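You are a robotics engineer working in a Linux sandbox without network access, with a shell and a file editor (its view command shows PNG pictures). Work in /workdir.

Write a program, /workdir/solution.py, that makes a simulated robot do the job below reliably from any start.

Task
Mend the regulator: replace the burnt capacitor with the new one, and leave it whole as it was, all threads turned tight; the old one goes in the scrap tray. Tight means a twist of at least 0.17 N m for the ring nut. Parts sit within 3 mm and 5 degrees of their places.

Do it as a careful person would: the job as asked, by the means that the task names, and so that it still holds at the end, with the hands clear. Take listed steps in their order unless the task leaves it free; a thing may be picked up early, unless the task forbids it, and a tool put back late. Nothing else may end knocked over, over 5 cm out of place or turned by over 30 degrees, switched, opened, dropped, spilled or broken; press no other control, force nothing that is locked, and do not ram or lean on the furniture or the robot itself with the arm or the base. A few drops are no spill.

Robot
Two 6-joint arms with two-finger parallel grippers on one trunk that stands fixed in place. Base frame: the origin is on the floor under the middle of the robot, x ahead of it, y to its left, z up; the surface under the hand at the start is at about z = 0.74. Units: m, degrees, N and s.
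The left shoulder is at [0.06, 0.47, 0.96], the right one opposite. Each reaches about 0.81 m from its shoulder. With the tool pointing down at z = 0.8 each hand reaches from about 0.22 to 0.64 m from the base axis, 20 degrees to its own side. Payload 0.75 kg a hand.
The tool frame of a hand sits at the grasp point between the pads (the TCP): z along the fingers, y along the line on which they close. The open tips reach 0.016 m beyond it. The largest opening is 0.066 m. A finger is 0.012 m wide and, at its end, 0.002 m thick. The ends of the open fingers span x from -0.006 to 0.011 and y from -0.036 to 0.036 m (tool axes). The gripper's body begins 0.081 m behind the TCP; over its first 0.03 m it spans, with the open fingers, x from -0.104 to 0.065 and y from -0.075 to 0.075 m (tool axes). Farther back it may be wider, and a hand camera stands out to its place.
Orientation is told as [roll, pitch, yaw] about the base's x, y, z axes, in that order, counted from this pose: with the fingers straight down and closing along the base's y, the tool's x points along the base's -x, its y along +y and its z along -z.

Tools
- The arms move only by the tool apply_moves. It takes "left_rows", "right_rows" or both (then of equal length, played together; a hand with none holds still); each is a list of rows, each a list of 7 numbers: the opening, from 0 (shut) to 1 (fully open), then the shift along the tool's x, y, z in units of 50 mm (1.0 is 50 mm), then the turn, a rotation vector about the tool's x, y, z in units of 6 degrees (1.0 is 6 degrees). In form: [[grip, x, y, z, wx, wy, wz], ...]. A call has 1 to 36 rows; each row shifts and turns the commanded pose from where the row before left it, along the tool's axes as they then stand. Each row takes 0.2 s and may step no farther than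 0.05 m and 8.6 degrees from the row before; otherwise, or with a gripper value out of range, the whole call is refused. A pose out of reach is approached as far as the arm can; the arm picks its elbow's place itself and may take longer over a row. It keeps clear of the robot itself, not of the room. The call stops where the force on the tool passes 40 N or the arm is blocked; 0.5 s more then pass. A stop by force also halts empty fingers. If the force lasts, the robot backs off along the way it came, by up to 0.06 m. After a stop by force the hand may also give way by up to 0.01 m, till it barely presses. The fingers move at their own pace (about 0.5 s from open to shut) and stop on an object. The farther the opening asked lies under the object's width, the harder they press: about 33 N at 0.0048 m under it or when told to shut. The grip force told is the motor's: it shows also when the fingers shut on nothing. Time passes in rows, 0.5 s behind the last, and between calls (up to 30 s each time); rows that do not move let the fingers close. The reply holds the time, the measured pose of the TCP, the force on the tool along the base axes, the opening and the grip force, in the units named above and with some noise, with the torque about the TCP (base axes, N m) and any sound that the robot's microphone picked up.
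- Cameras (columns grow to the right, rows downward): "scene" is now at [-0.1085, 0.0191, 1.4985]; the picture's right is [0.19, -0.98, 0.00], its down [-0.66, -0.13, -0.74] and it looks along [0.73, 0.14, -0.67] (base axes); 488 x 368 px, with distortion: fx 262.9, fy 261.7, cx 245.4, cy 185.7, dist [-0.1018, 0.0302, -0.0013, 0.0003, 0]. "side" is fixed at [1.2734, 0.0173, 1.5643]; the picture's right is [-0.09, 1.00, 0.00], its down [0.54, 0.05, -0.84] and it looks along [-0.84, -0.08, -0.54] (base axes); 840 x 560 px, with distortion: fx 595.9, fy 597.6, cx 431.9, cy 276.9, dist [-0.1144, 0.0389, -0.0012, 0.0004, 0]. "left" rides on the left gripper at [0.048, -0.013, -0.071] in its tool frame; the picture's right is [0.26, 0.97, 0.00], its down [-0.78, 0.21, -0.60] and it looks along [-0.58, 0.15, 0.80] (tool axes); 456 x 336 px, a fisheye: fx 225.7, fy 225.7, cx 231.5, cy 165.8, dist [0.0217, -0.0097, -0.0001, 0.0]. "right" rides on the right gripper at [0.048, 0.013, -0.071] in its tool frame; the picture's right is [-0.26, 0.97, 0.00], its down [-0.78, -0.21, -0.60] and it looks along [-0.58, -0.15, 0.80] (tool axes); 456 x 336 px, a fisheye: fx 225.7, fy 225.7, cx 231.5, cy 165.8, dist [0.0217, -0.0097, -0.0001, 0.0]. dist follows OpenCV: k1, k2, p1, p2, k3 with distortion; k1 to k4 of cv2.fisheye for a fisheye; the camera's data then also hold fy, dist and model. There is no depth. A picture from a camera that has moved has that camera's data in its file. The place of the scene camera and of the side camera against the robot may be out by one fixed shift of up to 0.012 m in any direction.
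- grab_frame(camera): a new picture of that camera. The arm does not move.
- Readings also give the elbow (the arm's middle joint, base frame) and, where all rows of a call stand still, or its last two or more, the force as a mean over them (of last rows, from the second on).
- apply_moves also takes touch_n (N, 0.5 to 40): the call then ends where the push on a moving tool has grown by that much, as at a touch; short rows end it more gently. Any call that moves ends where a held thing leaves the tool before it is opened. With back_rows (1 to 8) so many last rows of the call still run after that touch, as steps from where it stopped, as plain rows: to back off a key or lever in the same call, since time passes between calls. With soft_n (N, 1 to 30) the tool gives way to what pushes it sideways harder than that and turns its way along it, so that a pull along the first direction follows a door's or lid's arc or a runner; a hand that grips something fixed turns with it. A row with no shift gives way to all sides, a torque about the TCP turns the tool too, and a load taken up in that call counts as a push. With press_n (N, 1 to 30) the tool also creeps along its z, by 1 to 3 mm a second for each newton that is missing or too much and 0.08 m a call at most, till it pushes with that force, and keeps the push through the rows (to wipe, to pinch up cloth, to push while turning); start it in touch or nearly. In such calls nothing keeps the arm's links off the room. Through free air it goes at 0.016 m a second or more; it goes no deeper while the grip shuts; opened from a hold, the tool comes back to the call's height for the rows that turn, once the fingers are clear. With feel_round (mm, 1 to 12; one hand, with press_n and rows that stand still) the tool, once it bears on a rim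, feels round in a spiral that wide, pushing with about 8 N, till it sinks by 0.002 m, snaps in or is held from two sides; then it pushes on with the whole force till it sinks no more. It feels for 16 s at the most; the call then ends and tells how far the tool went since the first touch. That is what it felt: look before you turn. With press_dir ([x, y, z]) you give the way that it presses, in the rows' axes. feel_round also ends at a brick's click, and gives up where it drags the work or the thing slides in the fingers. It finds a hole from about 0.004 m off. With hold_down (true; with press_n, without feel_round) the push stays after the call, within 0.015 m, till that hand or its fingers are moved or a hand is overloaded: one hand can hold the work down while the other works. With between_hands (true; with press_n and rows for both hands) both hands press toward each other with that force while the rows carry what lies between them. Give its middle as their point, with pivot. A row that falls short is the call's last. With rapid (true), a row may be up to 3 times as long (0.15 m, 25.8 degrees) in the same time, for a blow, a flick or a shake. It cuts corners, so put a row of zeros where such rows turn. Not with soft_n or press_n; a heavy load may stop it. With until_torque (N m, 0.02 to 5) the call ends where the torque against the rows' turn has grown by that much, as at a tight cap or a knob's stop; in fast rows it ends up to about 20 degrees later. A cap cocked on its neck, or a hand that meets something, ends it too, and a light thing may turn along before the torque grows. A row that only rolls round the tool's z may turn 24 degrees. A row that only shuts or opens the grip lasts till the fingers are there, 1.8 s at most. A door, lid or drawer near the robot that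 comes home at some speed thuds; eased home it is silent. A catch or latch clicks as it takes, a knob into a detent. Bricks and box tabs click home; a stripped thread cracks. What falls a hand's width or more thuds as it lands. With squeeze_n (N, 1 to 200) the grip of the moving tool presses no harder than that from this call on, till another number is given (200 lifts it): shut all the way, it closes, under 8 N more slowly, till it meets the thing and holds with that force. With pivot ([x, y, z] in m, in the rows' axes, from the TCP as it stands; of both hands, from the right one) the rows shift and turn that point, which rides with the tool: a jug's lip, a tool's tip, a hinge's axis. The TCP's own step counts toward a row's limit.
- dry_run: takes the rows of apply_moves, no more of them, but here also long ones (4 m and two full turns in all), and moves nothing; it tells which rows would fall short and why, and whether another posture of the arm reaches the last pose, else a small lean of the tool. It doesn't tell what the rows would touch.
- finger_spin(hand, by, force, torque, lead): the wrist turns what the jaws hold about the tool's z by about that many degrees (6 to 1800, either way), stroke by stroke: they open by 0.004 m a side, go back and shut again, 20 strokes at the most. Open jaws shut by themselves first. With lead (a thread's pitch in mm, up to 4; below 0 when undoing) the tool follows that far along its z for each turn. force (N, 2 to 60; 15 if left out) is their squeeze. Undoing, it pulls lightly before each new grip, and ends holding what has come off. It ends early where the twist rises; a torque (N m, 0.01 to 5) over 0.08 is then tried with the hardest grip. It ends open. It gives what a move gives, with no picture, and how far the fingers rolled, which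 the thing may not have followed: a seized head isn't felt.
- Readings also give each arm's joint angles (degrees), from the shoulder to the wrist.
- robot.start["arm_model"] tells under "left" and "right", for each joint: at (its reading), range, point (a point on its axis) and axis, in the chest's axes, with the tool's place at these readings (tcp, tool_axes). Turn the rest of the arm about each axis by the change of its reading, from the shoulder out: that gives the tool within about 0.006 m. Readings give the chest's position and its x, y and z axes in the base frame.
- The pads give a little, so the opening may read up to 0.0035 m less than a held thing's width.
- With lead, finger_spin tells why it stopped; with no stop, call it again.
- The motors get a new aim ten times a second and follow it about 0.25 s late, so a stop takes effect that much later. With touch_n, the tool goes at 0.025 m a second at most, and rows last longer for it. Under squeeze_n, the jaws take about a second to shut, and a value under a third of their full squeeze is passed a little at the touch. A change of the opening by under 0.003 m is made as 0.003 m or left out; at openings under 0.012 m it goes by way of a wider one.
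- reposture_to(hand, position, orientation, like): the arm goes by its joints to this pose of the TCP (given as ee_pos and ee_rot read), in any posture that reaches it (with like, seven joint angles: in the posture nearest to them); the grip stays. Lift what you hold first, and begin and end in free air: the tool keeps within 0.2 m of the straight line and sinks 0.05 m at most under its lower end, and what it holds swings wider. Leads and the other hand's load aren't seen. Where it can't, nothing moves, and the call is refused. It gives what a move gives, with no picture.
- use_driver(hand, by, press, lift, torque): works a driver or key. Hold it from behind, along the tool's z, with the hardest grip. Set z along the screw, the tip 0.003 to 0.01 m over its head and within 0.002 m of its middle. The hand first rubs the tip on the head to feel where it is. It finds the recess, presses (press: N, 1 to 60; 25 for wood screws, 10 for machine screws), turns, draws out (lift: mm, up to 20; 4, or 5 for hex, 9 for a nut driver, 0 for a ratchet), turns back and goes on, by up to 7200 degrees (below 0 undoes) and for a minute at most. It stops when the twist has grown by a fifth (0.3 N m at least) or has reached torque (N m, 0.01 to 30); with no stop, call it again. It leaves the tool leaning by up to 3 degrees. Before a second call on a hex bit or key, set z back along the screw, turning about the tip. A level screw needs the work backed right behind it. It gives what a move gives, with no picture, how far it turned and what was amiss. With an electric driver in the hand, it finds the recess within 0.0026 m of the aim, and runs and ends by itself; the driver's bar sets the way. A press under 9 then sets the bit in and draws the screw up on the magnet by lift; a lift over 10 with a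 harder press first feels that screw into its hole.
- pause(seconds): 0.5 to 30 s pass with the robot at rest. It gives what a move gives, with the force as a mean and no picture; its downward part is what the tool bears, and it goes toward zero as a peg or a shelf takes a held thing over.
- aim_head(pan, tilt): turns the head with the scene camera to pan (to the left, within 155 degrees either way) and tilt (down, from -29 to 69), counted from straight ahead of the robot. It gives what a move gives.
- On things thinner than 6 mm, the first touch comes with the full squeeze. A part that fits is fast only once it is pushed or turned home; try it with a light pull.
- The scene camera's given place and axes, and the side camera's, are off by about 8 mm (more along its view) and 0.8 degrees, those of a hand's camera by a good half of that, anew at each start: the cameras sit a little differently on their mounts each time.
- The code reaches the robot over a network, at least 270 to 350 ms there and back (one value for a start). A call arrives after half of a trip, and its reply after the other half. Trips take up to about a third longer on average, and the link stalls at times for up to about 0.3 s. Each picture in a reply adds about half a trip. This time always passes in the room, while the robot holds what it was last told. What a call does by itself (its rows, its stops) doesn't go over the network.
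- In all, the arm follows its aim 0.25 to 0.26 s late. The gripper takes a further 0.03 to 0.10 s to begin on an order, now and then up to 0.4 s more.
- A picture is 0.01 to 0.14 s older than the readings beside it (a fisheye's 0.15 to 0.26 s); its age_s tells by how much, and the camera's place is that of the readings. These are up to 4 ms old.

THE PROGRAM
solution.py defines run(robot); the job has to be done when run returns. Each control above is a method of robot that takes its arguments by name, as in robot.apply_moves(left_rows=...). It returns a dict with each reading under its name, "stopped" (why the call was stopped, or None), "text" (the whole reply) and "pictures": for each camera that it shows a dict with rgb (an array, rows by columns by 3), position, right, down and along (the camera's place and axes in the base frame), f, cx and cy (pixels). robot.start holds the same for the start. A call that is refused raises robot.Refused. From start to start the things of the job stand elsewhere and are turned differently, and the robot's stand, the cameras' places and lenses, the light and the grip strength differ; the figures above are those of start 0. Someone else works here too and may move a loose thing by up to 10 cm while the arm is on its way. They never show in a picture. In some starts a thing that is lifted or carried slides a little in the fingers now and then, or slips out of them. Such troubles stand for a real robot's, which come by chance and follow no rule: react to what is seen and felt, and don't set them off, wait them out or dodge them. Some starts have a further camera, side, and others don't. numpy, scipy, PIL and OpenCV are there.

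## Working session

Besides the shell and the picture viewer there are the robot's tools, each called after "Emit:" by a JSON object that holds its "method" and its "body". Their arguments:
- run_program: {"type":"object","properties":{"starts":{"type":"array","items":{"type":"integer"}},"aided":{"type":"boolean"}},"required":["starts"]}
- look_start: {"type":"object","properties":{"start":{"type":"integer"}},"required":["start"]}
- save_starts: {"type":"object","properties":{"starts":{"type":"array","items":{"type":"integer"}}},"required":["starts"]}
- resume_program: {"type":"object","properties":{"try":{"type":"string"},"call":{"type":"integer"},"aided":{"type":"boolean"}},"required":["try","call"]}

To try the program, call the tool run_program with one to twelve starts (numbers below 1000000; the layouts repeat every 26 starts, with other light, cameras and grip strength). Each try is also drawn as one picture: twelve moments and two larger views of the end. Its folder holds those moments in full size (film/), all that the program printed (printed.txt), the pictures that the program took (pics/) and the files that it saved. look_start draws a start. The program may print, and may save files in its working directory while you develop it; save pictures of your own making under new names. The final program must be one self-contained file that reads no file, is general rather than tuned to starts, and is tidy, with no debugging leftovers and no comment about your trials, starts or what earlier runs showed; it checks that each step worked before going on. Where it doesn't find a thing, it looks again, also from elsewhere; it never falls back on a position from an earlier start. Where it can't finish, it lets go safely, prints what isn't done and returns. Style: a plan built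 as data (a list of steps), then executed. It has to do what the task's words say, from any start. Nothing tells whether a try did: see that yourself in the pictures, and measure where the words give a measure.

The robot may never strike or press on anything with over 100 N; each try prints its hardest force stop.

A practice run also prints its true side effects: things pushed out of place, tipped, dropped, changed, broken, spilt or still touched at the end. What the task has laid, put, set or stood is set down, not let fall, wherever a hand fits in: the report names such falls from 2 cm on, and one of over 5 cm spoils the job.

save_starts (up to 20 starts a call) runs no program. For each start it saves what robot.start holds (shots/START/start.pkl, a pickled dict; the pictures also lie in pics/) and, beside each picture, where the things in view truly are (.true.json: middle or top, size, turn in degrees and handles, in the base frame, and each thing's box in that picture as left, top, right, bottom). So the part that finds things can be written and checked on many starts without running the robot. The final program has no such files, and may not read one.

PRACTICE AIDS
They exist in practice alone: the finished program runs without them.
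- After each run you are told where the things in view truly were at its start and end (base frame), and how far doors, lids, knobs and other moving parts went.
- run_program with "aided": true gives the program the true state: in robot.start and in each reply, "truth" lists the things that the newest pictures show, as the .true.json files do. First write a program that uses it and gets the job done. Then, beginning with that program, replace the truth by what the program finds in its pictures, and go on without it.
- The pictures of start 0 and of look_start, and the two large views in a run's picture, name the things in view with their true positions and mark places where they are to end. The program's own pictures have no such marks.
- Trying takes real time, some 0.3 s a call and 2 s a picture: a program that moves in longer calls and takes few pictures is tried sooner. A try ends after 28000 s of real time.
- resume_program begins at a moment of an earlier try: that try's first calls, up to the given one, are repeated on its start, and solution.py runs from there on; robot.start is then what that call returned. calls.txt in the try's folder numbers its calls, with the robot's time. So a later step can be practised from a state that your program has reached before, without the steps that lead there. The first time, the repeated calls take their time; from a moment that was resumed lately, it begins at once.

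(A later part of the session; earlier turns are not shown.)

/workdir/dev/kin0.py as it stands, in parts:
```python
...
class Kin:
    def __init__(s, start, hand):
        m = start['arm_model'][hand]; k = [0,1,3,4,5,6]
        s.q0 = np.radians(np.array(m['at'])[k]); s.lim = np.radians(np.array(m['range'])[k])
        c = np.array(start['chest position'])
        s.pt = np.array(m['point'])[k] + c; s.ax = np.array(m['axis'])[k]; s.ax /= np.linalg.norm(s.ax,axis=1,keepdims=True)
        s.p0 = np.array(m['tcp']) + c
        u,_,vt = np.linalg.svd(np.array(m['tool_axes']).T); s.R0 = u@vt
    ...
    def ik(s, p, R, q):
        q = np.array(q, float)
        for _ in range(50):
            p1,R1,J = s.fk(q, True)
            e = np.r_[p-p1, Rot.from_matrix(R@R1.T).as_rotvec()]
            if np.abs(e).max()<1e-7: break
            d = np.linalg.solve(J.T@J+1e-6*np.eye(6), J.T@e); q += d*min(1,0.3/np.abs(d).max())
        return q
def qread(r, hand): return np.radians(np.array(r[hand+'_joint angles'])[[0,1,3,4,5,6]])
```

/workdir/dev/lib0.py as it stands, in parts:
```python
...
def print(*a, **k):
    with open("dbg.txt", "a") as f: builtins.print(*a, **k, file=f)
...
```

```bash
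cd /workdir/dev; cat > g1.py <<'EOF'
import numpy as np
import cv2
from scipy.ndimage import map_coordinates
from scipy.spatial.transform import Rotation

MM = 0.001
UP = np.array([0.0, 0.0, 1.0])


# ---------------------------------------------------------------- poses (4 x 4 matrices)

def frame(p=(0, 0, 0), R=np.eye(3)):
    T = np.eye(4)
    T[:3, :3], T[:3, 3] = R, p
    return T


def shift(x=0.0, y=0.0, z=0.0):
    return frame((x, y, z))


def turn(axis, degrees):
    return frame(R=Rotation.from_euler(axis, degrees, degrees=True).as_matrix())


def inv(T):
    return frame(-T[:3, :3].T @ T[:3, 3], T[:3, :3].T)


def apply(T, points):
    return np.asarray(points) @ T[:3, :3].T + T[:3, 3]


def unit(v):
    return v / (np.linalg.norm(v, axis=-1, keepdims=True) + 1e-12)


def rotvec(R):
    return Rotation.from_matrix(R).as_rotvec()


def nudged(T, d):
    """T shifted by d[:3] and turned by d[3:] about its own origin, both in the outer axes."""
    return frame(T[:3, 3] + d[:3], Rotation.from_rotvec(d[3:]).as_matrix() @ T[:3, :3])


def between(A, B):
    """The nudge that takes A to B."""
    return np.r_[B[:3, 3] - A[:3, 3], rotvec(B[:3, :3] @ A[:3, :3].T)]


def gap(A, B):
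    """Distance (m) and angle (degrees) between two poses."""
    d = between(A, B)
    return np.linalg.norm(d[:3]), np.degrees(np.linalg.norm(d[3:]))


def yaw_of(T):
    return np.degrees(np.arctan2(T[1, 0] - T[0, 1], T[0, 0] + T[1, 1]))


def tilt_of(T):
    return np.degrees(np.arccos(np.clip(T[2, 2], -1, 1)))


def standing(x, y, z, yaw):
    return shift(x, y, z) @ turn('z', yaw)


def wrap(degrees, period=360.0):
    return (degrees + period / 2) % period - period / 2


def nearest_rotation(M):
    u, _, vt = np.linalg.svd(np.asarray(M, float))
    return u @ vt


def spread(mm, degrees):
    """Standard deviations of a pose, as a nudge."""
    return np.r_[np.broadcast_to(mm, 3) * MM, np.radians(np.broadcast_to(degrees, 3))]


DOWN = frame(R=np.diag([-1.0, 1.0, -1.0]))
EOF
cat > v1.py <<'EOF'


# ---------------------------------------------------------------- pictures

def features(rgb):
    """Log brightness and two log colour ratios; shadows hardly change the ratios."""
    v = np.log(np.asarray(rgb, np.float32) + 20.0)
    return np.stack([v.mean(-1), 4 * (v[..., 0] - v[..., 1]), 3 * (v[..., 1] - v[..., 2])], -1)


COLOURS = {
    'unknown': (128, 128, 128), 'table': (200, 170, 128), 'board': (150, 126, 110), 'cream': (215, 213, 185),
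    'slate': (60, 63, 68), 'black': (42, 42, 44), 'brass': (175, 135, 55), 'red': (200, 52, 52),
    'green': (45, 100, 65), 'white': (225, 223, 210), 'blue': (45, 85, 160), 'steel': (150, 150, 150),
}
MATERIALS = list(COLOURS)
SHADES = features(np.array(list(COLOURS.values())))


class Picture:
    def __init__(self, data):
        self.data = data
        self.rgb = np.asarray(data['rgb'])
        self.size = self.rgb.shape[:2]
        self.feat = features(cv2.GaussianBlur(self.rgb.astype(np.float32), (0, 0), 0.7))
        self.told = frame(data['position'], nearest_rotation(np.array([data[k] for k in ('right', 'down', 'along')]).T))
        self.blocked = np.zeros(self.size, bool)
        if data['model'] == 'fisheye':
            v, u = np.indices(self.size)
            self.blocked = np.hypot(u - data['cx'], v - data['cy']) > 1.04 * data['f']

    def project(self, X):
        """Pixels of points that are given in the camera's axes."""
        d, k = self.data, self.data['dist']
        if d['model'] == 'fisheye':
            r = np.hypot(X[..., 0], X[..., 1]) + 1e-12
            th = np.arctan2(r, X[..., 2])
            t2 = np.minimum(th * th, 3.0)
            s = th * (1 + t2 * (k[0] + t2 * (k[1] + t2 * (k[2] + t2 * k[3])))) / r
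            a, b = X[..., 0] * s, X[..., 1] * s
        else:
            z = np.maximum(X[..., 2], 1e-3)
            x, y = X[..., 0] / z, X[..., 1] / z
            r2 = np.minimum(x * x + y * y, 4.0)
            s = 1 + r2 * (k[0] + r2 * (k[1] + r2 * k[4]))
            a = x * s + 2 * k[2] * x * y + k[3] * (r2 + 2 * x * x)
            b = y * s + k[2] * (r2 + 2 * y * y) + 2 * k[3] * x * y
        return np.stack([d['f'] * a + d['cx'], d['fy'] * b + d['cy']], -1)

    def open_at(self, uv):
        """Which pixels lie inside the picture and clear of the fingers."""
        u, v = np.round(uv[..., 0]).astype(int), np.round(uv[..., 1]).astype(int)
        inside = (u > 2) & (u < self.size[1] - 3) & (v > 2) & (v < self.size[0] - 3)
        return inside & ~self.blocked[np.where(inside, v, 0), np.where(inside, u, 0)]

    def sample(self, uv):
        flat = uv.reshape(-1, uv.shape[-2], 2).astype(np.float32)
        return cv2.remap(self.feat, flat, None, cv2.INTER_LINEAR, borderMode=cv2.BORDER_REPLICATE).reshape(*uv.shape[:-1], 3)


# ---------------------------------------------------------------- shapes

class Box:
    def __init__(self, x, y, z, material, step=3.0):
        self.lo, self.hi = np.array([x, y, z], float).T * MM
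        self.material = MATERIALS.index(material)
        points, along = [np.zeros((0, 3))], [np.zeros((0, 3))]
        for a in range(3 if step else 0):
            n = max(1, int((self.hi[a] - self.lo[a]) / (step * MM)))
            for i in (self.lo, self.hi):
                for j in (self.lo, self.hi):
                    p = np.empty((n, 3))
                    p[:, a] = self.lo[a] + (np.arange(n) + 0.5) / n * (self.hi[a] - self.lo[a])
                    p[:, (a + 1) % 3], p[:, (a + 2) % 3] = i[(a + 1) % 3], j[(a + 2) % 3]
                    points.append(p)
                    along.append(np.tile(np.eye(3)[a], (n, 1)))
        self.points, self.along = np.vstack(points), np.vstack(along)

    def edges(self, eye):
        return self.points, self.along

    def hit(self, eye, rays):
        rays = np.where(abs(rays) < 1e-9, 1e-9, rays)
        a, b = (self.lo - eye) / rays, (self.hi - eye) / rays
        near = np.minimum(a, b)
        t = near.max(1)
        return np.where((t < np.maximum(a, b).min(1)) & (t > 0), t, np.inf), near.argmax(1)


class Drum:
    """An upright cylinder."""

    def __init__(self, x, radius, z, material, step=2.0):
        self.centre, self.radius, self.z = np.array([x, 0.0]) * MM, radius * MM, np.array(z, float) * MM
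        self.material, self.step = MATERIALS.index(material), step

    def edges(self, eye):
        if not self.step:
            return np.zeros((0, 3)), np.zeros((0, 3))
        n = max(8, int(2 * np.pi * self.radius / (self.step * MM)))
        m = max(1, int((self.z[1] - self.z[0]) / (self.step * MM)))
        ring = np.arange(n) * 2 * np.pi / n
        d = eye[:2] - self.centre
        side = np.arctan2(d[1], d[0]) + np.array([-1, 1]) * np.arccos(min(1.0, self.radius / (np.hypot(*d) + 1e-9)))
        a = np.r_[ring, ring, np.repeat(side, m)]
        z = np.r_[np.repeat(self.z, n), np.tile(self.z[0] + (np.arange(m) + 0.5) / m * (self.z[1] - self.z[0]), 2)]
        along = np.c_[-np.sin(a), np.cos(a), 0 * a]
        along[2 * n:] = UP
        return np.c_[self.centre + self.radius * np.c_[np.cos(a), np.sin(a)], z], along

    def hit(self, eye, rays):
        o = eye[:2] - self.centre
        a, b = (rays[:, :2] ** 2).sum(1) + 1e-12, rays[:, :2] @ o
        disc = b * b - a * (o @ o - self.radius ** 2)
        root = np.sqrt(np.maximum(disc, 0))
        caps = (self.z - eye[2]) / np.where(abs(rays[:, 2:]) < 1e-9, 1e-9, rays[:, 2:])
        wall = (-b - root) / a
        t = np.maximum(wall, caps.min(1))
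        inside = (disc > 0) & (t < np.minimum((-b + root) / a, caps.max(1))) & (t > 0)
        return np.where(inside, t, np.inf), np.where(wall == t, 0, 2)


def cast(scene, eye, rays):
    """Range, material and a face number of what each ray meets first. A scene is a list of (shapes, pose)."""
    depth, material, face = np.full(len(rays), np.inf), np.zeros(len(rays), int), np.zeros(len(rays), int)
    for shapes, pose in scene:
        o, r = apply(inv(pose), eye), rays @ pose[:3, :3]
        for shape in shapes:
            t, f = shape.hit(o, r)
            nearer = t < depth
            depth[nearer], material[nearer], face[nearer] = t[nearer], shape.material, f[nearer]
    return depth, material, face


def outline(pic, camera, shapes, pose, scene):
    """The edge points of some shapes that the camera should see, in the shapes' axes, with the way that
    they run and the change of colour across them (zero where it isn't known)."""
    eye = camera[:3, 3]
    parts = [s.edges(apply(inv(pose), eye)) for s in shapes]
    P, D = np.vstack([p for p, _ in parts]), np.vstack([d for _, d in parts])
    keep = pic.open_at(pic.project(apply(inv(camera) @ pose, P)))
    P, D = P[keep], D[keep]
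    rays = apply(pose, P) - eye
    dist = np.linalg.norm(rays, axis=1)
    rays = unit(rays)
    across = np.cross(rays, D @ pose[:3, :3].T)
    n, wide = len(P), 1.2 / pic.data['f'] * unit(across)
    depth, material, face = (v.reshape(3, n) for v in cast(scene, eye, np.vstack([rays + wide, rays - wide, rays])))
    step = (material[0] != material[1]) | (face[0] != face[1]) | (abs(np.minimum(depth[0], 9) - np.minimum(depth[1], 9)) > 0.03 * dist)
    keep = (depth[2] > dist - 0.7 * MM) & step & (np.linalg.norm(across, axis=1) > 0.15) & (depth[:2].min(0) > 0.9 * dist)
    change = (SHADES[material[0]] - SHADES[material[1]]) * (material[:2] > 0).all(0)[:, None]
    return P[keep], D[keep], change[keep]


def image_edges(pic, T, P, D):
    """Pixels, tangents and normals of edge points under the pose T (shapes in the camera's axes)."""
    X = apply(T, P)
    uv = pic.project(X)
    tangent = unit(pic.project(X + 1e-4 * D @ T[:3, :3].T) - uv)
    return uv, tangent, np.c_[-tangent[:, 1], tangent[:, 0]]


def likeness(step, change):
    """How much a measured colour step looks like the edge that is expected: 0 to 1."""
    size = np.linalg.norm(change, axis=-1)
    along = (step * unit(change)).sum(-1)
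    cosine = along / (np.linalg.norm(step, axis=-1) + 1e-6)
    known = np.tanh(np.maximum(along, 0) / (0.1 + 0.25 * size)) * np.clip(cosine / 0.6, 0, 1)
    return np.where(size > 0, known, 0.5 * np.tanh(abs(step[..., 0]) / 0.12))


def edge_profiles(pic, uv, tangent, normal, change, reach):
    """Likeness and strength of the colour step along each point's normal, every half pixel within reach."""
    s = np.arange(-2 * reach - 4, 2 * reach + 5) / 2
    line = uv[:, None] + s[None, :, None] * normal[:, None]
    colour = sum(pic.sample(line + k * tangent[:, None]) for k in (-1.3, 0, 1.3)) / 3
    step = colour[:, 6:] - colour[:, :-6]
    fine = (colour[:, 4:-2] - colour[:, 2:-4]) * [1, 0.5, 0.5]
    strength = np.linalg.norm(fine, axis=-1)
    return s[3:-3], likeness(step, change[:, None]) * pic.open_at(line[:, 3:-3]), strength


def match_edges(pic, uv, tangent, normal, change, reach):
    """For each point, the best edge nearby: its place in the picture and its likeness."""
    s, like, strength = edge_profiles(pic, uv, tangent, normal, change, reach)
    mid = strength[:, 1:-1]
    peak = (mid >= strength[:, 2:]) & (mid > strength[:, :-2])
    score = like[:, 1:-1] * peak * np.sqrt(mid / (mid.max(1, keepdims=True) + 1e-6))
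    i, rows = (score * np.exp(-0.5 * (s[1:-1] / reach) ** 2)).argmax(1) + 1, np.arange(len(uv))
    a, b, c = strength[rows, i - 1], strength[rows, i], strength[rows, i + 1]
    offset = s[i] + 0.5 * np.clip(0.5 * (a - c) / np.minimum(a - 2 * b + c, -1e-9), -1, 1)
    return uv + offset[:, None] * normal, like[rows, i] * peak[rows, i - 1]


class Fit:
    """One rigid thing in a fit: its shapes, its pose, and where it is believed to be, with what spread."""

    def __init__(self, shapes, pose, sigma):
        self.shapes, self.pose, self.prior, self.sigma = shapes, pose, pose, sigma
        self.score, self.count, self.error = 0.0, 0, sigma


def refine(pic, tool, mount, things, backdrop, reaches):
    """Moves the tool (a Fit that carries the camera at mount) and the things till their edges lie on the picture's."""
    fits = [tool] + things
    for reach in reaches:
        scene = [(t.shapes, t.pose) for t in things] + backdrop
        found = []
        for t in things:
            P, D, change = outline(pic, tool.pose @ mount, t.shapes, t.pose, scene)
            t.count, t.score = len(P), 0.0
            if len(P):
                uv, tangent, normal = image_edges(pic, inv(tool.pose @ mount) @ t.pose, P, D)
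                found.append((t, P, normal, np.where(change.any(1), 1.0, 0.5), *match_edges(pic, uv, tangent, normal, change, reach)))
        for _ in range(3):
            weight = np.concatenate([f.sigma for f in fits]) ** -2.0
            A, b = np.diag(weight), weight * np.concatenate([between(f.pose, f.prior) for f in fits])
            view = inv(tool.pose @ mount)
            for t, P, normal, best, target, like in found:
                W = apply(t.pose, P)
                uv = pic.project(apply(view, W))
                miss = ((target - uv) * normal).sum(1)
                g = np.stack([((pic.project(apply(view, W + 1e-5 * e)) - uv) * normal).sum(1) / 1e-5 for e in np.eye(3)], 1)
                J, k = np.zeros((len(P), len(b))), 6 * fits.index(t)
                J[:, :6] = -np.c_[g, np.cross(W - tool.pose[:3, 3], g)]
                J[:, k:k + 6] = np.c_[g, np.cross(W - t.pose[:3, 3], g)]
                w = like ** 2 / (1 + (miss / (0.3 * reach)) ** 2) / (0.5 * reach) ** 2
                A += J.T @ (J * w[:, None])
                b += J.T @ (w * miss)
                t.score = float((like * np.exp(-0.5 * (miss / 0.9) ** 2)).sum() / best.sum())
            cov = np.linalg.inv(A)
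            for f, d, e in zip(fits, (cov @ b).reshape(-1, 6), np.sqrt(np.diag(cov)).reshape(-1, 6)):
                f.pose, f.error = nudged(f.pose, d), e
EOF
cat > f1.py <<'EOF'


# ---------------------------------------------------------------- the fingers in a hand's own camera

# Corners of a finger in the tool's axes (mm), y counted from its pad: far edge, tip, near edge.
FINGER_LINES = [((-21.1, 5.6, -40.0), (-0.9, 0.0, 16.0), 24), ((-0.9, 0.0, 16.0), (8.7, 0.1, 16.1), 5),
                ((8.7, 2.1, 16.3), (15.1, 15.3, -15.0), 14)]
FINGER_HULLS = [
    [(-0.9, 0, 16), (8.7, 0, 16.2), (8.7, 2.1, 16.3), (-30, 7, -62), (-30, 30, -62), (17.5, 4, -27), (17.5, 21, -27)],
    [(20 + 10.5 * np.cos(a), y, -38.5 + 10.5 * np.sin(a)) for a in np.arange(12) * np.pi / 6 for y in (5, 29)]
    + [(x, y, -66) for x in (-30, 26) for y in (7, 45)],
]


def finger_edges(width):
    P, D = [], []
    for side in (-1, 1):
        for a, b, n in FINGER_LINES:
            a, b = np.array(a) * MM, np.array(b) * MM
            margin = min(0.25, 2 * MM / np.linalg.norm(b - a))
            P.append((a + np.linspace(margin, 1 - margin, n)[:, None] * (b - a) + [0, width / 2, 0]) * [1, side, 1])
            D.append(np.tile(unit(b - a) * [1, side, 1] * side, (n, 1)))
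    return np.vstack(P), np.vstack(D)


def mask_fingers(pic, mount, width):
    mask = np.zeros(pic.size, np.uint8)
    t = np.linspace(0, 1, 6)[:, None, None, None]
    for side in (-1, 1):
        for hull in FINGER_HULLS:
            corners = (np.array(hull) * MM + [0, width / 2, 0]) * [1, side, 1]
            points = (corners[None, :, None] * t + corners[None, None, :] * (1 - t)).reshape(-1, 3)
            cv2.fillConvexPoly(mask, cv2.convexHull(np.round(pic.project(apply(inv(mount), points))).astype(np.int32)), 1)
    pic.blocked = pic.blocked | (cv2.dilate(mask, np.ones((5, 5), np.uint8)) > 0)


def fit_mount(pic, nominal, width):
    """Where the camera sits on the tool, from the outlines of the dark fingers. Also gives the share that matched."""
    P, D = finger_edges(width)
    value = cv2.GaussianBlur(pic.rgb.max(2).astype(np.float32), (0, 0), 0.7)
    weight, mount, rows = spread(4.5, 0.4) ** -2.0, nominal, np.arange(len(P))
    for reach in (36, 20, 10, 5, 3):
        uv, _, normal = image_edges(pic, inv(mount), P, D)
        s = np.arange(-reach - 3, reach + 3.01, 0.25)
        line = uv[:, None] - s[None, :, None] * normal[:, None]
        profile = map_coordinates(value, [line[..., 1], line[..., 0]], order=1, mode='nearest')
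        rise = profile[:, 8:] - profile[:, :-8]
        inside = np.pad(profile, ((0, 0), (8, 0)), mode='edge')[:, :rise.shape[1]]
        score = rise * np.clip((100 - inside) / 30, 0.01, 1)
        i = np.clip(score.argmax(1), 2, rise.shape[1] - 3)
        a, b, c = rise[rows, i - 2], rise[rows, i], rise[rows, i + 2]
        offset = s[i + 4] + 0.5 * np.clip(0.5 * (a - c) / np.minimum(a - 2 * b + c, -1e-9), -1, 1)
        target, like = uv - offset[:, None] * normal, np.clip(score[rows, i] / 25, 0, 1)
        for soften in (4, 2, 1, 1):
            uv = pic.project(apply(inv(mount), P))
            miss = ((target - uv) * normal).sum(1)
            J = np.stack([((pic.project(apply(inv(nudged(mount, 1e-5 * e)), P)) - uv) * normal).sum(1) / 1e-5 for e in np.eye(6)], 1)
            w = like / (1 + (miss / (0.12 * reach * soften)) ** 2) / (0.15 * reach) ** 2
            mount = nudged(mount, np.linalg.solve(J.T @ (J * w[:, None]) + np.diag(weight), J.T @ (w * miss) + weight * between(mount, nominal)))
    return mount, float((like * (abs(miss) < 0.8)).mean())
EOF
cat > dbg.py <<'EOF'
import pickle, glob, sys
np.set_printoptions(suppress=True, linewidth=200, precision=2)
def reading(r,h): return frame(r[h+'_ee_pos'], Rotation.from_euler('xyz', r[h+'_ee_rot'], degrees=True).as_matrix()) @ DOWN
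def show(pic, camera, scene, sc=2, gamma=0.8, only=None, mask=True):
    im = cv2.resize(((pic.rgb[:,:,::-1]/255.)**gamma*255).astype(np.uint8), None, fx=sc, fy=sc, interpolation=cv2.INTER_CUBIC)
    if mask:
        cs,_ = cv2.findContours(cv2.resize(pic.blocked.astype(np.uint8),None,fx=sc,fy=sc,interpolation=cv2.INTER_NEAREST), cv2.RETR_LIST, cv2.CHAIN_APPROX_SIMPLE); cv2.drawContours(im, cs, -1, (255,100,0), 1)
    for shapes, pose in (only or scene):
        P,D,ch = outline(pic, camera, shapes, pose, scene)
        if not len(P): continue
        uv = (pic.project(apply(inv(camera)@pose, P))+0.5)*sc-0.5
        for u,c in zip(uv,ch): cv2.circle(im, tuple(np.round(u*16).astype(int)), 14, (0,255,0) if c.any() else (255,0,255), -1, cv2.LINE_AA, 4)
    return im
def grid(ims, cols=2, out='/workdir/v/a.png'):
    ims=list(ims); h=max(i.shape[0] for i in ims); w=max(i.shape[1] for i in ims)
    ims=[cv2.copyMakeBorder(i,0,h-i.shape[0],0,w-i.shape[1],0) for i in ims]
    while len(ims)%cols: ims.append(np.zeros_like(ims[0]))
    cv2.imwrite(out, np.vstack([np.hstack(ims[i:i+cols]) for i in range(0,len(ims),cols)]))
def mmdeg(d): return np.r_[d[:3]*1000, np.degrees(d[3:])]
EOF
cat > t7.py <<'EOF'
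for f in ('g1','v1','f1','dbg'): exec(open(f+'.py').read())
from kin0 import Kin, qread
import time
BOARD=[Box((-300,300),(-160,160),(0,24),'board',8)]
REG=[Box((-60,60),(-29,29),(0,11),'slate'),Box((-60,60),(-29,29),(11,42),'cream'),Drum(30,12.5,(42,51),'brass'),Drum(30,14.7,(53,68.5),'black')]
TRAY=[Box((-55,55),(-45,45),(0,25),'red',0)]; CAP=[Box((-9,9),(-18,18),(7,31),'black')]
TABLE=[Box((-2000,2000),(-2000,2000),(-10,0),'table',0)]
ims=[]
for s in (0,4,9,10):
    st=pickle.load(open(f'../shots/{s}/start.pkl','rb')); L=pickle.load(open(f'../runs/007_start{s}/log.pkl','rb'))
    X,Y={0:(.442,.215),4:(.442,.115),9:(.492,.115),10:(.442,.065)}[s]
    M={};C={}
    for h in ('left','right'):
        pic=Picture(st['pictures'][h]); nom=inv(reading(st,h))@pic.told; M[h],sc=fit_mount(pic,nom,0.066); print(s,h,mmdeg(between(nom,M[h])),sc); C[h]=np.zeros(6)
    for i,l in enumerate(L):
        if l[0]!='cal': continue
        h=l[1]; r=L[i-1][4]; pic=Picture(l[4]['pictures'][h]); mask_fingers(pic,M[h],r[h+'_width']); rd=reading(r,h)
        tool=Fit(None,nudged(rd,C[h]),spread(8,3)); z=spread(.001,.001)
        th=[Fit(BOARD,standing(X+.085,Y,.74,-90),z),Fit(REG,standing(X,Y,.764,-90),z),Fit(CAP,standing(X-.015,Y-.14,.766,-90),z)]
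        bd=[(TRAY,standing(X,Y-.235,.764,-90)),(TABLE,shift(z=.74))]
        t0=time.time(); refine(pic,tool,M[h],th,bd,(24,16,10,6,3,2,2)); d=between(rd,tool.pose)
        if th[0].score>0.4: C[h]=d
        K=Kin(st,h); q=qread(r,h); dq=np.degrees(K.ik(tool.pose[:3,3],tool.pose[:3,:3],q)-K.ik(rd[:3,3],rd[:3,:3],q))
        if s!=0 or h=='right': print('  ',h[0],np.round(r[h+'_ee_rot']).astype(int),'d',mmdeg(d).round(1),'dq',dq.round(1),'sc',np.round([t.score for t in th],1),'err',mmdeg(tool.error).round(1)[:3])
        if s==9: ims.append(show(pic,tool.pose@M[h],[(t.shapes,t.pose) for t in th]+bd))
print(time.time()-t0)
grid([ims[i] for i in (0,8,11,16)])
EOF
python3 t7.py
```

```text
0 left [-1.21  3.24 -1.47 -0.19  0.2  -0.56] 1.0
0 right [ 3.04  0.03 -2.9   0.03  0.15 -0.05] 0.9283561110496521
   r [-1  1  0] d [-12.9  -5.8  -2.7  -0.7  -0.5  -2.7] dq [ 1.3 -1.6  3.4 -0.7 -1.4  4.3] sc [0.6 0.  0. ] err [2.3 2.9 7. ]
   r [0 0 0] d [-11.2  -6.3  -2.1  -0.4  -0.3  -2.7] dq [ 1.  -1.8  3.4 -0.5 -1.4  3.9] sc [0.5 0.  0. ] err [1.3 2.4 7.1]
   r [0 0 0] d [-13.6  -6.2  -2.5  -0.6  -0.4  -2.6] dq [ 1.3 -1.7  3.6 -0.7 -1.6  4.2] sc [0.5 0.  0. ] err [2.4 2.9 6.9]
   r [0 0 0] d [-9.7 -5.9 -2.2 -0.6 -0.2 -2.7] dq [ 0.8 -1.5  3.1 -0.5 -1.2  3.7] sc [0.5 0.  0. ] err [1.4 2.4 6.8]
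   r [0 0 0] d [-13.2  -6.2  -2.7  -0.5  -0.4  -2.7] dq [ 1.2 -1.8  3.7 -0.6 -1.7  4.2] sc [0.5 0.  0. ] err [2.4 2.9 7. ]
   r [0 0 0] d [-13.2  -6.6  -2.   -0.4  -0.4  -2.5] dq [ 1.2 -2.   3.9 -0.6 -1.7  4. ] sc [0.4 0.  0. ] err [2.1 3.4 6.8]
   r [0 0 0] d [-13.3  -5.9  -1.9  -0.7  -0.3  -2.6] dq [ 1.2 -1.7  3.3 -0.6 -1.2  4.1] sc [0.5 0.  0. ] err [2.2 2.9 7. ]
   r [ 0  0 46] d [-0.1 -0.9  0.3 -1.5  0.3 -3.4] dq [ 0.1  0.7 -1.3 -0.5  2.   3.7] sc [0.2 0.6 0.5] err [1.5 1.  1.2]
   r [ 0  0 90] d [-1.3 -4.8  3.9 -1.3  1.1 -3.4] dq [-0.3 -0.1 -0.5  0.4  2.3  2.9] sc [0.3 0.6 0.6] err [0.7 0.6 0.7]
   r [0 0 0] d [-13.4  -6.2  -1.5  -0.4  -0.4  -2.7] dq [ 1.2 -1.9  3.7 -0.5 -1.6  4.2] sc [0.5 0.  0. ] err [2.2 3.  6.9]
   r [30  0 91] d [ 1.8 -4.9  2.  -2.3  0.9 -1.8] dq [-0.4  4.  -8.1  0.8  5.3  4.2] sc [0.6 0.5 0.2] err [0.9 0.7 1.1]
   r [  1 -31   2] d [ 6.2 -2.7  0.7 -0.4  0.9 -3.5] dq [-0.6  1.6 -3.4  0.8  3.5  1.2] sc [0.5 0.6 0.6] err [0.7 0.7 0.7]
   r [ 0  2 30] d [ 2.3 -5.3  5.  -1.5  1.7 -2.7] dq [-0.7  0.9 -2.5  0.3  3.8  2. ] sc [0.3 0.  0. ] err [2.8 5.  5.2]
   r [0 0 0] d [ 1.9 -5.2 -2.1 -2.2  2.9 -3.4] dq [-1.1  2.1 -2.   0.3  3.6  2.2] sc [0.5 0.  0. ] err [6.6 7.2 7.6]
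4 left [ 2.72 -3.39  1.87  0.07 -0.06 -0.32] 0.9418604373931885
4 right [ 3.35 -1.97  0.12 -0.2  -0.09  0.24] 0.9763570427894592
   r [-1  1  0] d [-4.   5.5  3.   1.8 -1.6 -0.9] dq [ 1.  -1.3  1.6 -0.6 -2.7  2.1] sc [0.3 0.  0.8] err [1.1 0.8 1.8]
   r [0 0 0] d [-4.8  5.7 11.   0.2 -0.4  0.3] dq [ 0.9 -0.5 -1.4 -0.2  1.5  0.6] sc [0.2 0.  0.8] err [1.4 1.4 1.9]
   r [0 0 0] d [-4.   5.5  2.9  1.9 -1.8 -0.9] dq [ 1.  -1.3  1.7 -0.6 -3.   2.1] sc [0.3 0.  0.8] err [1.1 0.8 1.8]
   r [0 0 0] d [-5.7  4.9 10.   0.1 -0.4  0.6] dq [ 1.  -0.8 -0.7 -0.3  1.2  0.5] sc [0.2 0.  0.7] err [1.2 1.  1.3]
   r [0 0 0] d [-4.3  5.5  3.   1.8 -1.7 -0.8] dq [ 1.  -1.3  1.7 -0.7 -2.8  2.2] sc [0.3 0.  0.8] err [1.1 0.8 1.8]
   r [0 0 0] d [-4.7  6.3  5.8  0.6 -1.  -0.2] dq [ 1.  -0.5 -0.2 -0.6 -0.3  1.5] sc [0.2 0.  0.8] err [1.4 0.8 1.8]
   r [0 0 0] d [-4.4  5.4  3.4  1.8 -1.7 -0.8] dq [ 1.  -1.4  1.7 -0.7 -2.8  2.1] sc [0.3 0.  0.8] err [1.1 0.8 1.8]
   r [ 0  0 45] d [-2.8  8.5 -1.   1.4 -2.3 -1.4] dq [ 1.3 -0.3  0.8 -1.5 -2.8  3.4] sc [0.3 0.8 0.6] err [0.5 0.4 0.5]
   r [ 0  0 90] d [-3.4  7.7 -0.9  1.6 -2.3 -1.2] dq [ 1.3 -0.6  1.3 -1.4 -3.1  3.1] sc [0.4 0.8 0.6] err [0.7 0.5 0.9]
   r [0 0 0] d [-4.4  5.4  3.2  1.8 -1.7 -0.9] dq [ 1.  -1.3  1.7 -0.6 -2.8  2.2] sc [0.3 0.  0.8] err [1.1 0.9 1.8]
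   r [29  0 90] d [-2.3  7.4 -4.3  0.3 -1.8 -2.3] dq [ 0.8 -2.4  5.  -0.9 -4.8  1.3] sc [0.6 0.7 0.5] err [0.8 0.3 1.1]
   r [  0 -30   2] d [-5.5  9.4  2.1  2.4 -1.6  0.3] dq [ 1.1 -0.6  1.2 -1.6 -2.6  3. ] sc [0.4 0.8 0.5] err [0.4 0.3 0.3]
   r [ 0  1 30] d [12.3 14.3  2.9 -1.8  2.7 -1.7] dq [ -0.3   6.9 -12.6   0.9   8.8   1.4] sc [0.3 0.  0.5] err [1.1 1.4 1.1]
   r [0 0 0] d [-0.1  0.3  5.6  1.  -2.  -1.2] dq [ 0.4 -1.7  0.8 -0.7 -1.3  1.9] sc [0.3 0.9 0.5] err [1.5 2.  3. ]
   l [0 0 0] d [ 2.2  0.1 -0.5  2.4 -0.9 -1.4] dq [ 0.9  0.9 -1.4 -2.5  1.4  0.2] sc [0.3 0.7 0.5] err [0.4 0.3 0.3]
   l [1 0 0] d [ 2.4  0.1 -0.   2.2 -0.6 -1.7] dq [ 0.7  0.9 -1.5 -2.2  1.6 -0.2] sc [0.3 0.8 0.4] err [0.3 0.2 0.3]
   l [  0   0 -45] d [ 2.2  0.  -1.6  1.9 -1.  -1.8] dq [ 0.7  0.7 -0.9 -2.3  0.7 -0.2] sc [0.3 0.7 0. ] err [0.3 0.3 0.3]
   l [  0   0 -91] d [ 2.1 -0.4 -2.3  1.7  0.1 -1.5] dq [ 0.4  1.3 -1.8 -1.4  1.6 -0.6] sc [0.3 0.6 0.6] err [0.3 0.2 0.3]
   l [-30   0 -90] d [-0.   0.3 -3.4  1.8  0.  -1. ] dq [ 0.5  2.1 -3.4 -1.3  2.4  0.4] sc [0.5 0.7 0.5] err [0.2 0.2 0.2]
   l [-43   0 -90] d [-1.1 -0.  -3.4  1.9  0.  -1. ] dq [  0.6   7.1 -13.6   0.7   7.    3.7] sc [0.6 0.6 0.5] err [0.2 0.2 0.3]
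   l [-48   1 -90] d [ 1.8 -0.4 -2.5  1.5  0.8 -1.3] dq [  0.2   7.1 -13.3   1.8   6.9   4.5] sc [0.4 0.  0. ] err [3.1 7.7 7.1]
   l [-1 -1  0] d [-2.2  1.4  2.6  1.6  2.3 -1.4] dq [-0.3  1.4 -3.   1.3  4.2 -2. ] sc [0.3 0.1 0.3] err [0.9 1.6 1.7]
   l [  1 -30   0] d [-5.4 14.1 -2.8  2.1  0.  -0.8] dq [ 0.1 -1.4  3.2 -1.   0.  -0.1] sc [0.4 0.  0.1] err [0.6 0.7 0.8]
9 left [-7.56 -2.18 -1.6  -0.01  0.36  0.04] 0.9633274674415588
9 right [-3.86  1.88 -0.92  0.57 -0.12  0.41] 0.9168692231178284
   r [-1  1  0] d [-4.1  2.7  3.6  2.1 -0.1 -4.1] dq [ 0.2 -1.4  1.8  1.1 -2.2  3.8] sc [0.4 0.  0.6] err [1.4 1.2 1.5]
   r [0 0 0] d [-2.7  2.7  3.2  2.  -0.2 -4.1] dq [ 0.1 -1.2  1.5  0.9 -2.1  3.9] sc [0.4 0.  0.6] err [1.5 1.3 1.9]
   r [0 0 0] d [-4.6  2.3  4.   2.   0.  -4. ] dq [ 0.2 -1.5  1.8  1.2 -2.1  3.7] sc [0.3 0.  0.7] err [1.5 1.2 1.9]
   r [0 0 0] d [-4.4  2.6  5.6  1.8  0.1 -3.8] dq [ 0.2 -1.4  1.4  1.2 -1.4  3.5] sc [0.4 0.  0.7] err [1.3 1.  2.2]
   r [0 0 1] d [-4.   2.6  6.5  1.2  0.4 -3.7] dq [ 0.2 -1.   0.4  1.  -0.2  3.4] sc [0.3 0.  0.7] err [1.8 1.2 2.4]
   r [0 0 0] d [-5.8  2.9  7.6  1.2  0.5 -3.6] dq [ 0.3 -1.2  0.6  1.1 -0.3  3.5] sc [0.3 0.  0.7] err [1.8 1.1 2.5]
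   r [0 0 0] d [-4.7  2.6  4.8  2.   0.  -4. ] dq [ 0.2 -1.5  1.6  1.1 -1.8  3.8] sc [0.3 0.  0.7] err [1.5 1.2 2. ]
   r [ 0  0 45] d [-1.   5.7 -0.1  1.5 -0.6 -4.1] dq [ 0.4 -0.2  0.4  0.3 -1.8  4.3] sc [0.3 0.7 0.5] err [1.  0.7 0.8]
   r [ 0  0 90] d [ 8.5 -5.1  2.5  2.   0.7 -1.4] dq [-1.9 -1.   1.3  1.9 -1.6 -1.3] sc [0.3 0.8 0.3] err [1.6 1.5 1.5]
   r [0 0 0] d [-4.6  2.7  4.6  1.9  0.  -4. ] dq [ 0.2 -1.4  1.6  1.1 -1.8  3.7] sc [0.3 0.  0.7] err [1.5 1.1 2. ]
   r [29  0 90] d [-3.9  0.8  1.1 -0.3 -0.5 -4. ] dq [ 0.1 -4.7  8.9  0.  -5.6  2.1] sc [0.3 0.7 0.3] err [1.7 0.8 2.9]
   r [  0 -30   2] d [-3.4  5.7  1.3  3.2  0.2 -3.3] dq [ 0.4 -0.  -0.2  0.4 -0.6  4.5] sc [0.3 0.7 0.4] err [0.5 0.6 0.5]
   r [ 0  2 30] d [-1.1  6.5  6.9  0.2  0.2 -4.4] dq [ 0.4  0.5 -2.2  0.5  1.6  4.7] sc [0.2 0.8 0.6] err [0.8 1.3 2.7]
   r [ 1 -1  0] d [-0.8  1.7  1.3  0.8 -0.8 -4.2] dq [ 0.3 -0.7  0.6 -0.  -1.1  4.6] sc [0.4 0.  0. ] err [3.9 6.  7.6]
   l [0 0 0] d [ 1.6 -3.2 -1.6  2.5 -1.9 -1.7] dq [ 1.4  0.8 -1.  -3.2  0.3  0.4] sc [0.3 0.7 0.3] err [0.5 0.4 0.4]
   l [0 1 0] d [ 4.5 -2.3 -0.6  2.1  0.  -2.1] dq [ 0.6  1.9 -3.2 -1.8  2.6 -1. ] sc [0.3 0.8 0. ] err [0.8 0.3 0.5]
   l [  0   0 -45] d [ 1.7 -3.2 -2.4  2.  -1.9 -2.1] dq [ 1.3  0.6 -0.6 -2.9 -0.3  0.2] sc [0.2 0.7 0. ] err [0.3 0.3 0.4]
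   l [  0   0 -90] d [ 0.9 -3.1 -3.7  1.8 -1.3 -1.8] dq [ 1.1  0.8 -0.7 -2.3 -0.1 -0.2] sc [0.3 0.6 0.5] err [0.2 0.2 0.3]
   l [-29   1 -91] d [-0.5 -2.6 -5.1  2.3 -0.7 -1.1] dq [ 1.1  4.5 -8.3 -1.8  4.3  1.1] sc [0.5 0.6 0.5] err [0.2 0.2 0.3]
   l [-43   3 -96] d [-0.9 -2.9 -4.2  2.6 -0.7 -1.4] dq [ 1.2  4.  -7.3 -1.7  3.9  1.4] sc [0.5 0.7 0.5] err [0.3 0.7 0.7]
   l [-47  -1 -92] d [-4.3 -3.6 -3.8  1.5  0.5 -1. ] dq [ 0.8 -2.4  5.9 -2.1 -1.4 -2.1] sc [0.4 0.  0. ] err [5.6 7.6 7.2]
   l [-2 -2  0] d [ 0.2 -3.5  2.6  0.7 -2.  -1.5] dq [ 0.9  0.4 -1.2 -2.1  0.5 -0.2] sc [0.2 0.7 0.7] err [0.7 1.  1.2]
   l [  1 -30   0] d [ 1.8 -8.6  7.4  0.9 -0.8 -2.2] dq [ 0.4  0.5 -2.2 -0.2  1.2 -2.6] sc [0.1 0.6 0.4] err [0.7 1.1 1.2]
10 left [-6.27  4.15  7.03 -0.02 -0.08 -0.17] 0.9071733355522156
10 right [ 2.11  2.53  0.94  0.04 -0.2   0.24] 0.9076948165893555
   r [-1  1  0] d [ 0.3 -0.8  1.3  0.5  0.4  1.6] dq [-0.3 -0.3  0.3  0.6 -0.1 -2.1] sc [0.4 0.7 0.6] err [0.5 0.6 1. ]
   r [0 0 0] d [ 0.7 -0.6  1.1  0.4  0.4  1.6] dq [-0.3 -0.2  0.1  0.5 -0.  -2.1] sc [0.3 0.7 0.6] err [0.6 0.7 1. ]
   r [0 0 0] d [ 0.2 -1.1  1.4  0.4  0.3  1.6] dq [-0.3 -0.4  0.4  0.5 -0.2 -2.1] sc [0.4 0.7 0.6] err [0.5 0.6 1. ]
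   r [0 0 0] d [ 1.5 -0.2  3.  -1.8  1.5  2.9] dq [-0.2  1.5 -3.3  0.2  4.1 -3.2] sc [0.2 0.3 0.6] err [0.7 0.7 1.1]
   r [0 0 0] d [ 0.3 -1.   1.4  0.3  0.4  1.6] dq [-0.3 -0.3  0.2  0.5 -0.  -2.1] sc [0.4 0.7 0.6] err [0.5 0.6 0.9]
   r [0 0 0] d [ 0.3 -1.3  0.5  0.6  0.1  1.6] dq [-0.3 -0.6  0.9  0.4 -0.8 -2. ] sc [0.3 0.6 0.6] err [0.5 0.6 0.7]
   r [ 0  0 -1] d [ 0.2 -1.1  1.2  0.4  0.2  1.6] dq [-0.3 -0.4  0.4  0.5 -0.2 -2. ] sc [0.3 0.7 0.6] err [0.5 0.6 0.9]
   r [ 0  1 45] d [ 0.5  0.9 -0.9  0.4 -0.   1.2] dq [-0.1  0.   0.2  0.2 -0.6 -1.4] sc [0.4 0.8 0.7] err [0.4 0.4 0.5]
   r [-1 -1 90] d [-0.5  0.5 -0.1  0.5 -0.1  1.3] dq [-0.  -0.2  0.4  0.2 -0.6 -1.4] sc [0.4 0.8 0.6] err [0.8 0.3 0.9]
   r [0 1 0] d [ 0.6 -0.9  0.8  0.2  0.3  1.6] dq [-0.3 -0.2  0.1  0.4  0.  -2. ] sc [0.4 0.8 0.6] err [0.6 0.6 1. ]
   r [29  0 90] d [ 1.2  1.3 -0.3  1.6  0.1  1.1] dq [-0.2 -0.2  0.4  0.5 -0.8 -1.8] sc [0.6 0.8 0.5] err [0.9 0.3 0.9]
   r [  1 -30   0] d [ 0.5 -0.2 -1.6 -0.6 -0.1  1.4] dq [-0.1 -0.   0.4 -0.  -0.6 -1.5] sc [0.3 0.8 0.4] err [0.4 0.2 0.3]
   r [ 0  2 30] d [5.  1.2 3.4 0.3 2.2 1.4] dq [-1.   1.8 -3.7  1.7  3.3 -2.7] sc [0.2 0.8 0.5] err [1.1 0.8 0.8]
   r [ 1 -1  0] d [ 0.7  1.2 -0.2  0.2 -0.1  1.3] dq [ 0.   0.1 -0.1  0.1 -0.3 -1.4] sc [0.4 0.7 0.6] err [1.1 2.2 2.9]
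   l [0 0 0] d [-0.2 -1.1 -0.9 -0.3  0.5  5. ] dq [-0.1  0.2 -0.2  0.6  0.1  4.7] sc [0.3 0.8 0.4] err [0.4 0.3 0.3]
   l [0 1 0] d [ 0.6 -0.5 -1.  -0.2  0.6  5.1] dq [-0.3  0.3 -0.4  0.7  0.2  4.6] sc [0.3 0.8 0. ] err [0.3 0.2 0.3]
   l [  0   0 -45] d [ 0.6 -0.5 -1.7 -0.7  0.5  5. ] dq [-0.3  0.2  0.   0.9 -0.3  4.3] sc [0.2 0.7 0. ] err [0.3 0.4 0.3]
   l [  0   0 -90] d [ 0.2 -0.7 -2.1 -0.7  0.9  5. ] dq [-0.4  0.3 -0.2  1.2 -0.1  4.3] sc [0.4 0.7 0.6] err [0.2 0.2 0.3]
   l [-30   1 -91] d [-0.3 -0.3 -1.2  1.4  0.9  4.1] dq [-0.4  0.3 -0.   1.3 -0.   4.4] sc [0.5 0.6 0.6] err [0.2 0.2 0.2]
   l [-43   1 -96] d [-0.2 -0.2 -0.3  2.5  0.7  3.4] dq [-0.3  1.4 -2.3  1.4  1.3  5. ] sc [0.6 0.8 0.7] err [0.2 0.5 0.5]
   l [-46  -1 -90] d [ 0.1 -0.   1.   2.7  0.9  3.3] dq [-0.2  0.3 -0.3  1.   0.2  4.5] sc [0.5 0.7 0. ] err [3.7 7.8 3.1]
   l [ 0 -1 -1] d [ 1.2  0.3 -1.4 -0.2  0.7  5. ] dq [-0.4  0.3 -0.2  0.7  0.1  4.4] sc [0.1 0.7 0.4] err [0.6 0.9 0.7]
   l [  1 -30   0] d [ 1.4  0.9 -0.5 -2.4  0.9  4.8] dq [-0.5  0.2 -0.5  1.4  0.3  3.9] sc [0.2 0.7 0.5] err [0.3 0.4 0.4]
0.08744263648986816
```

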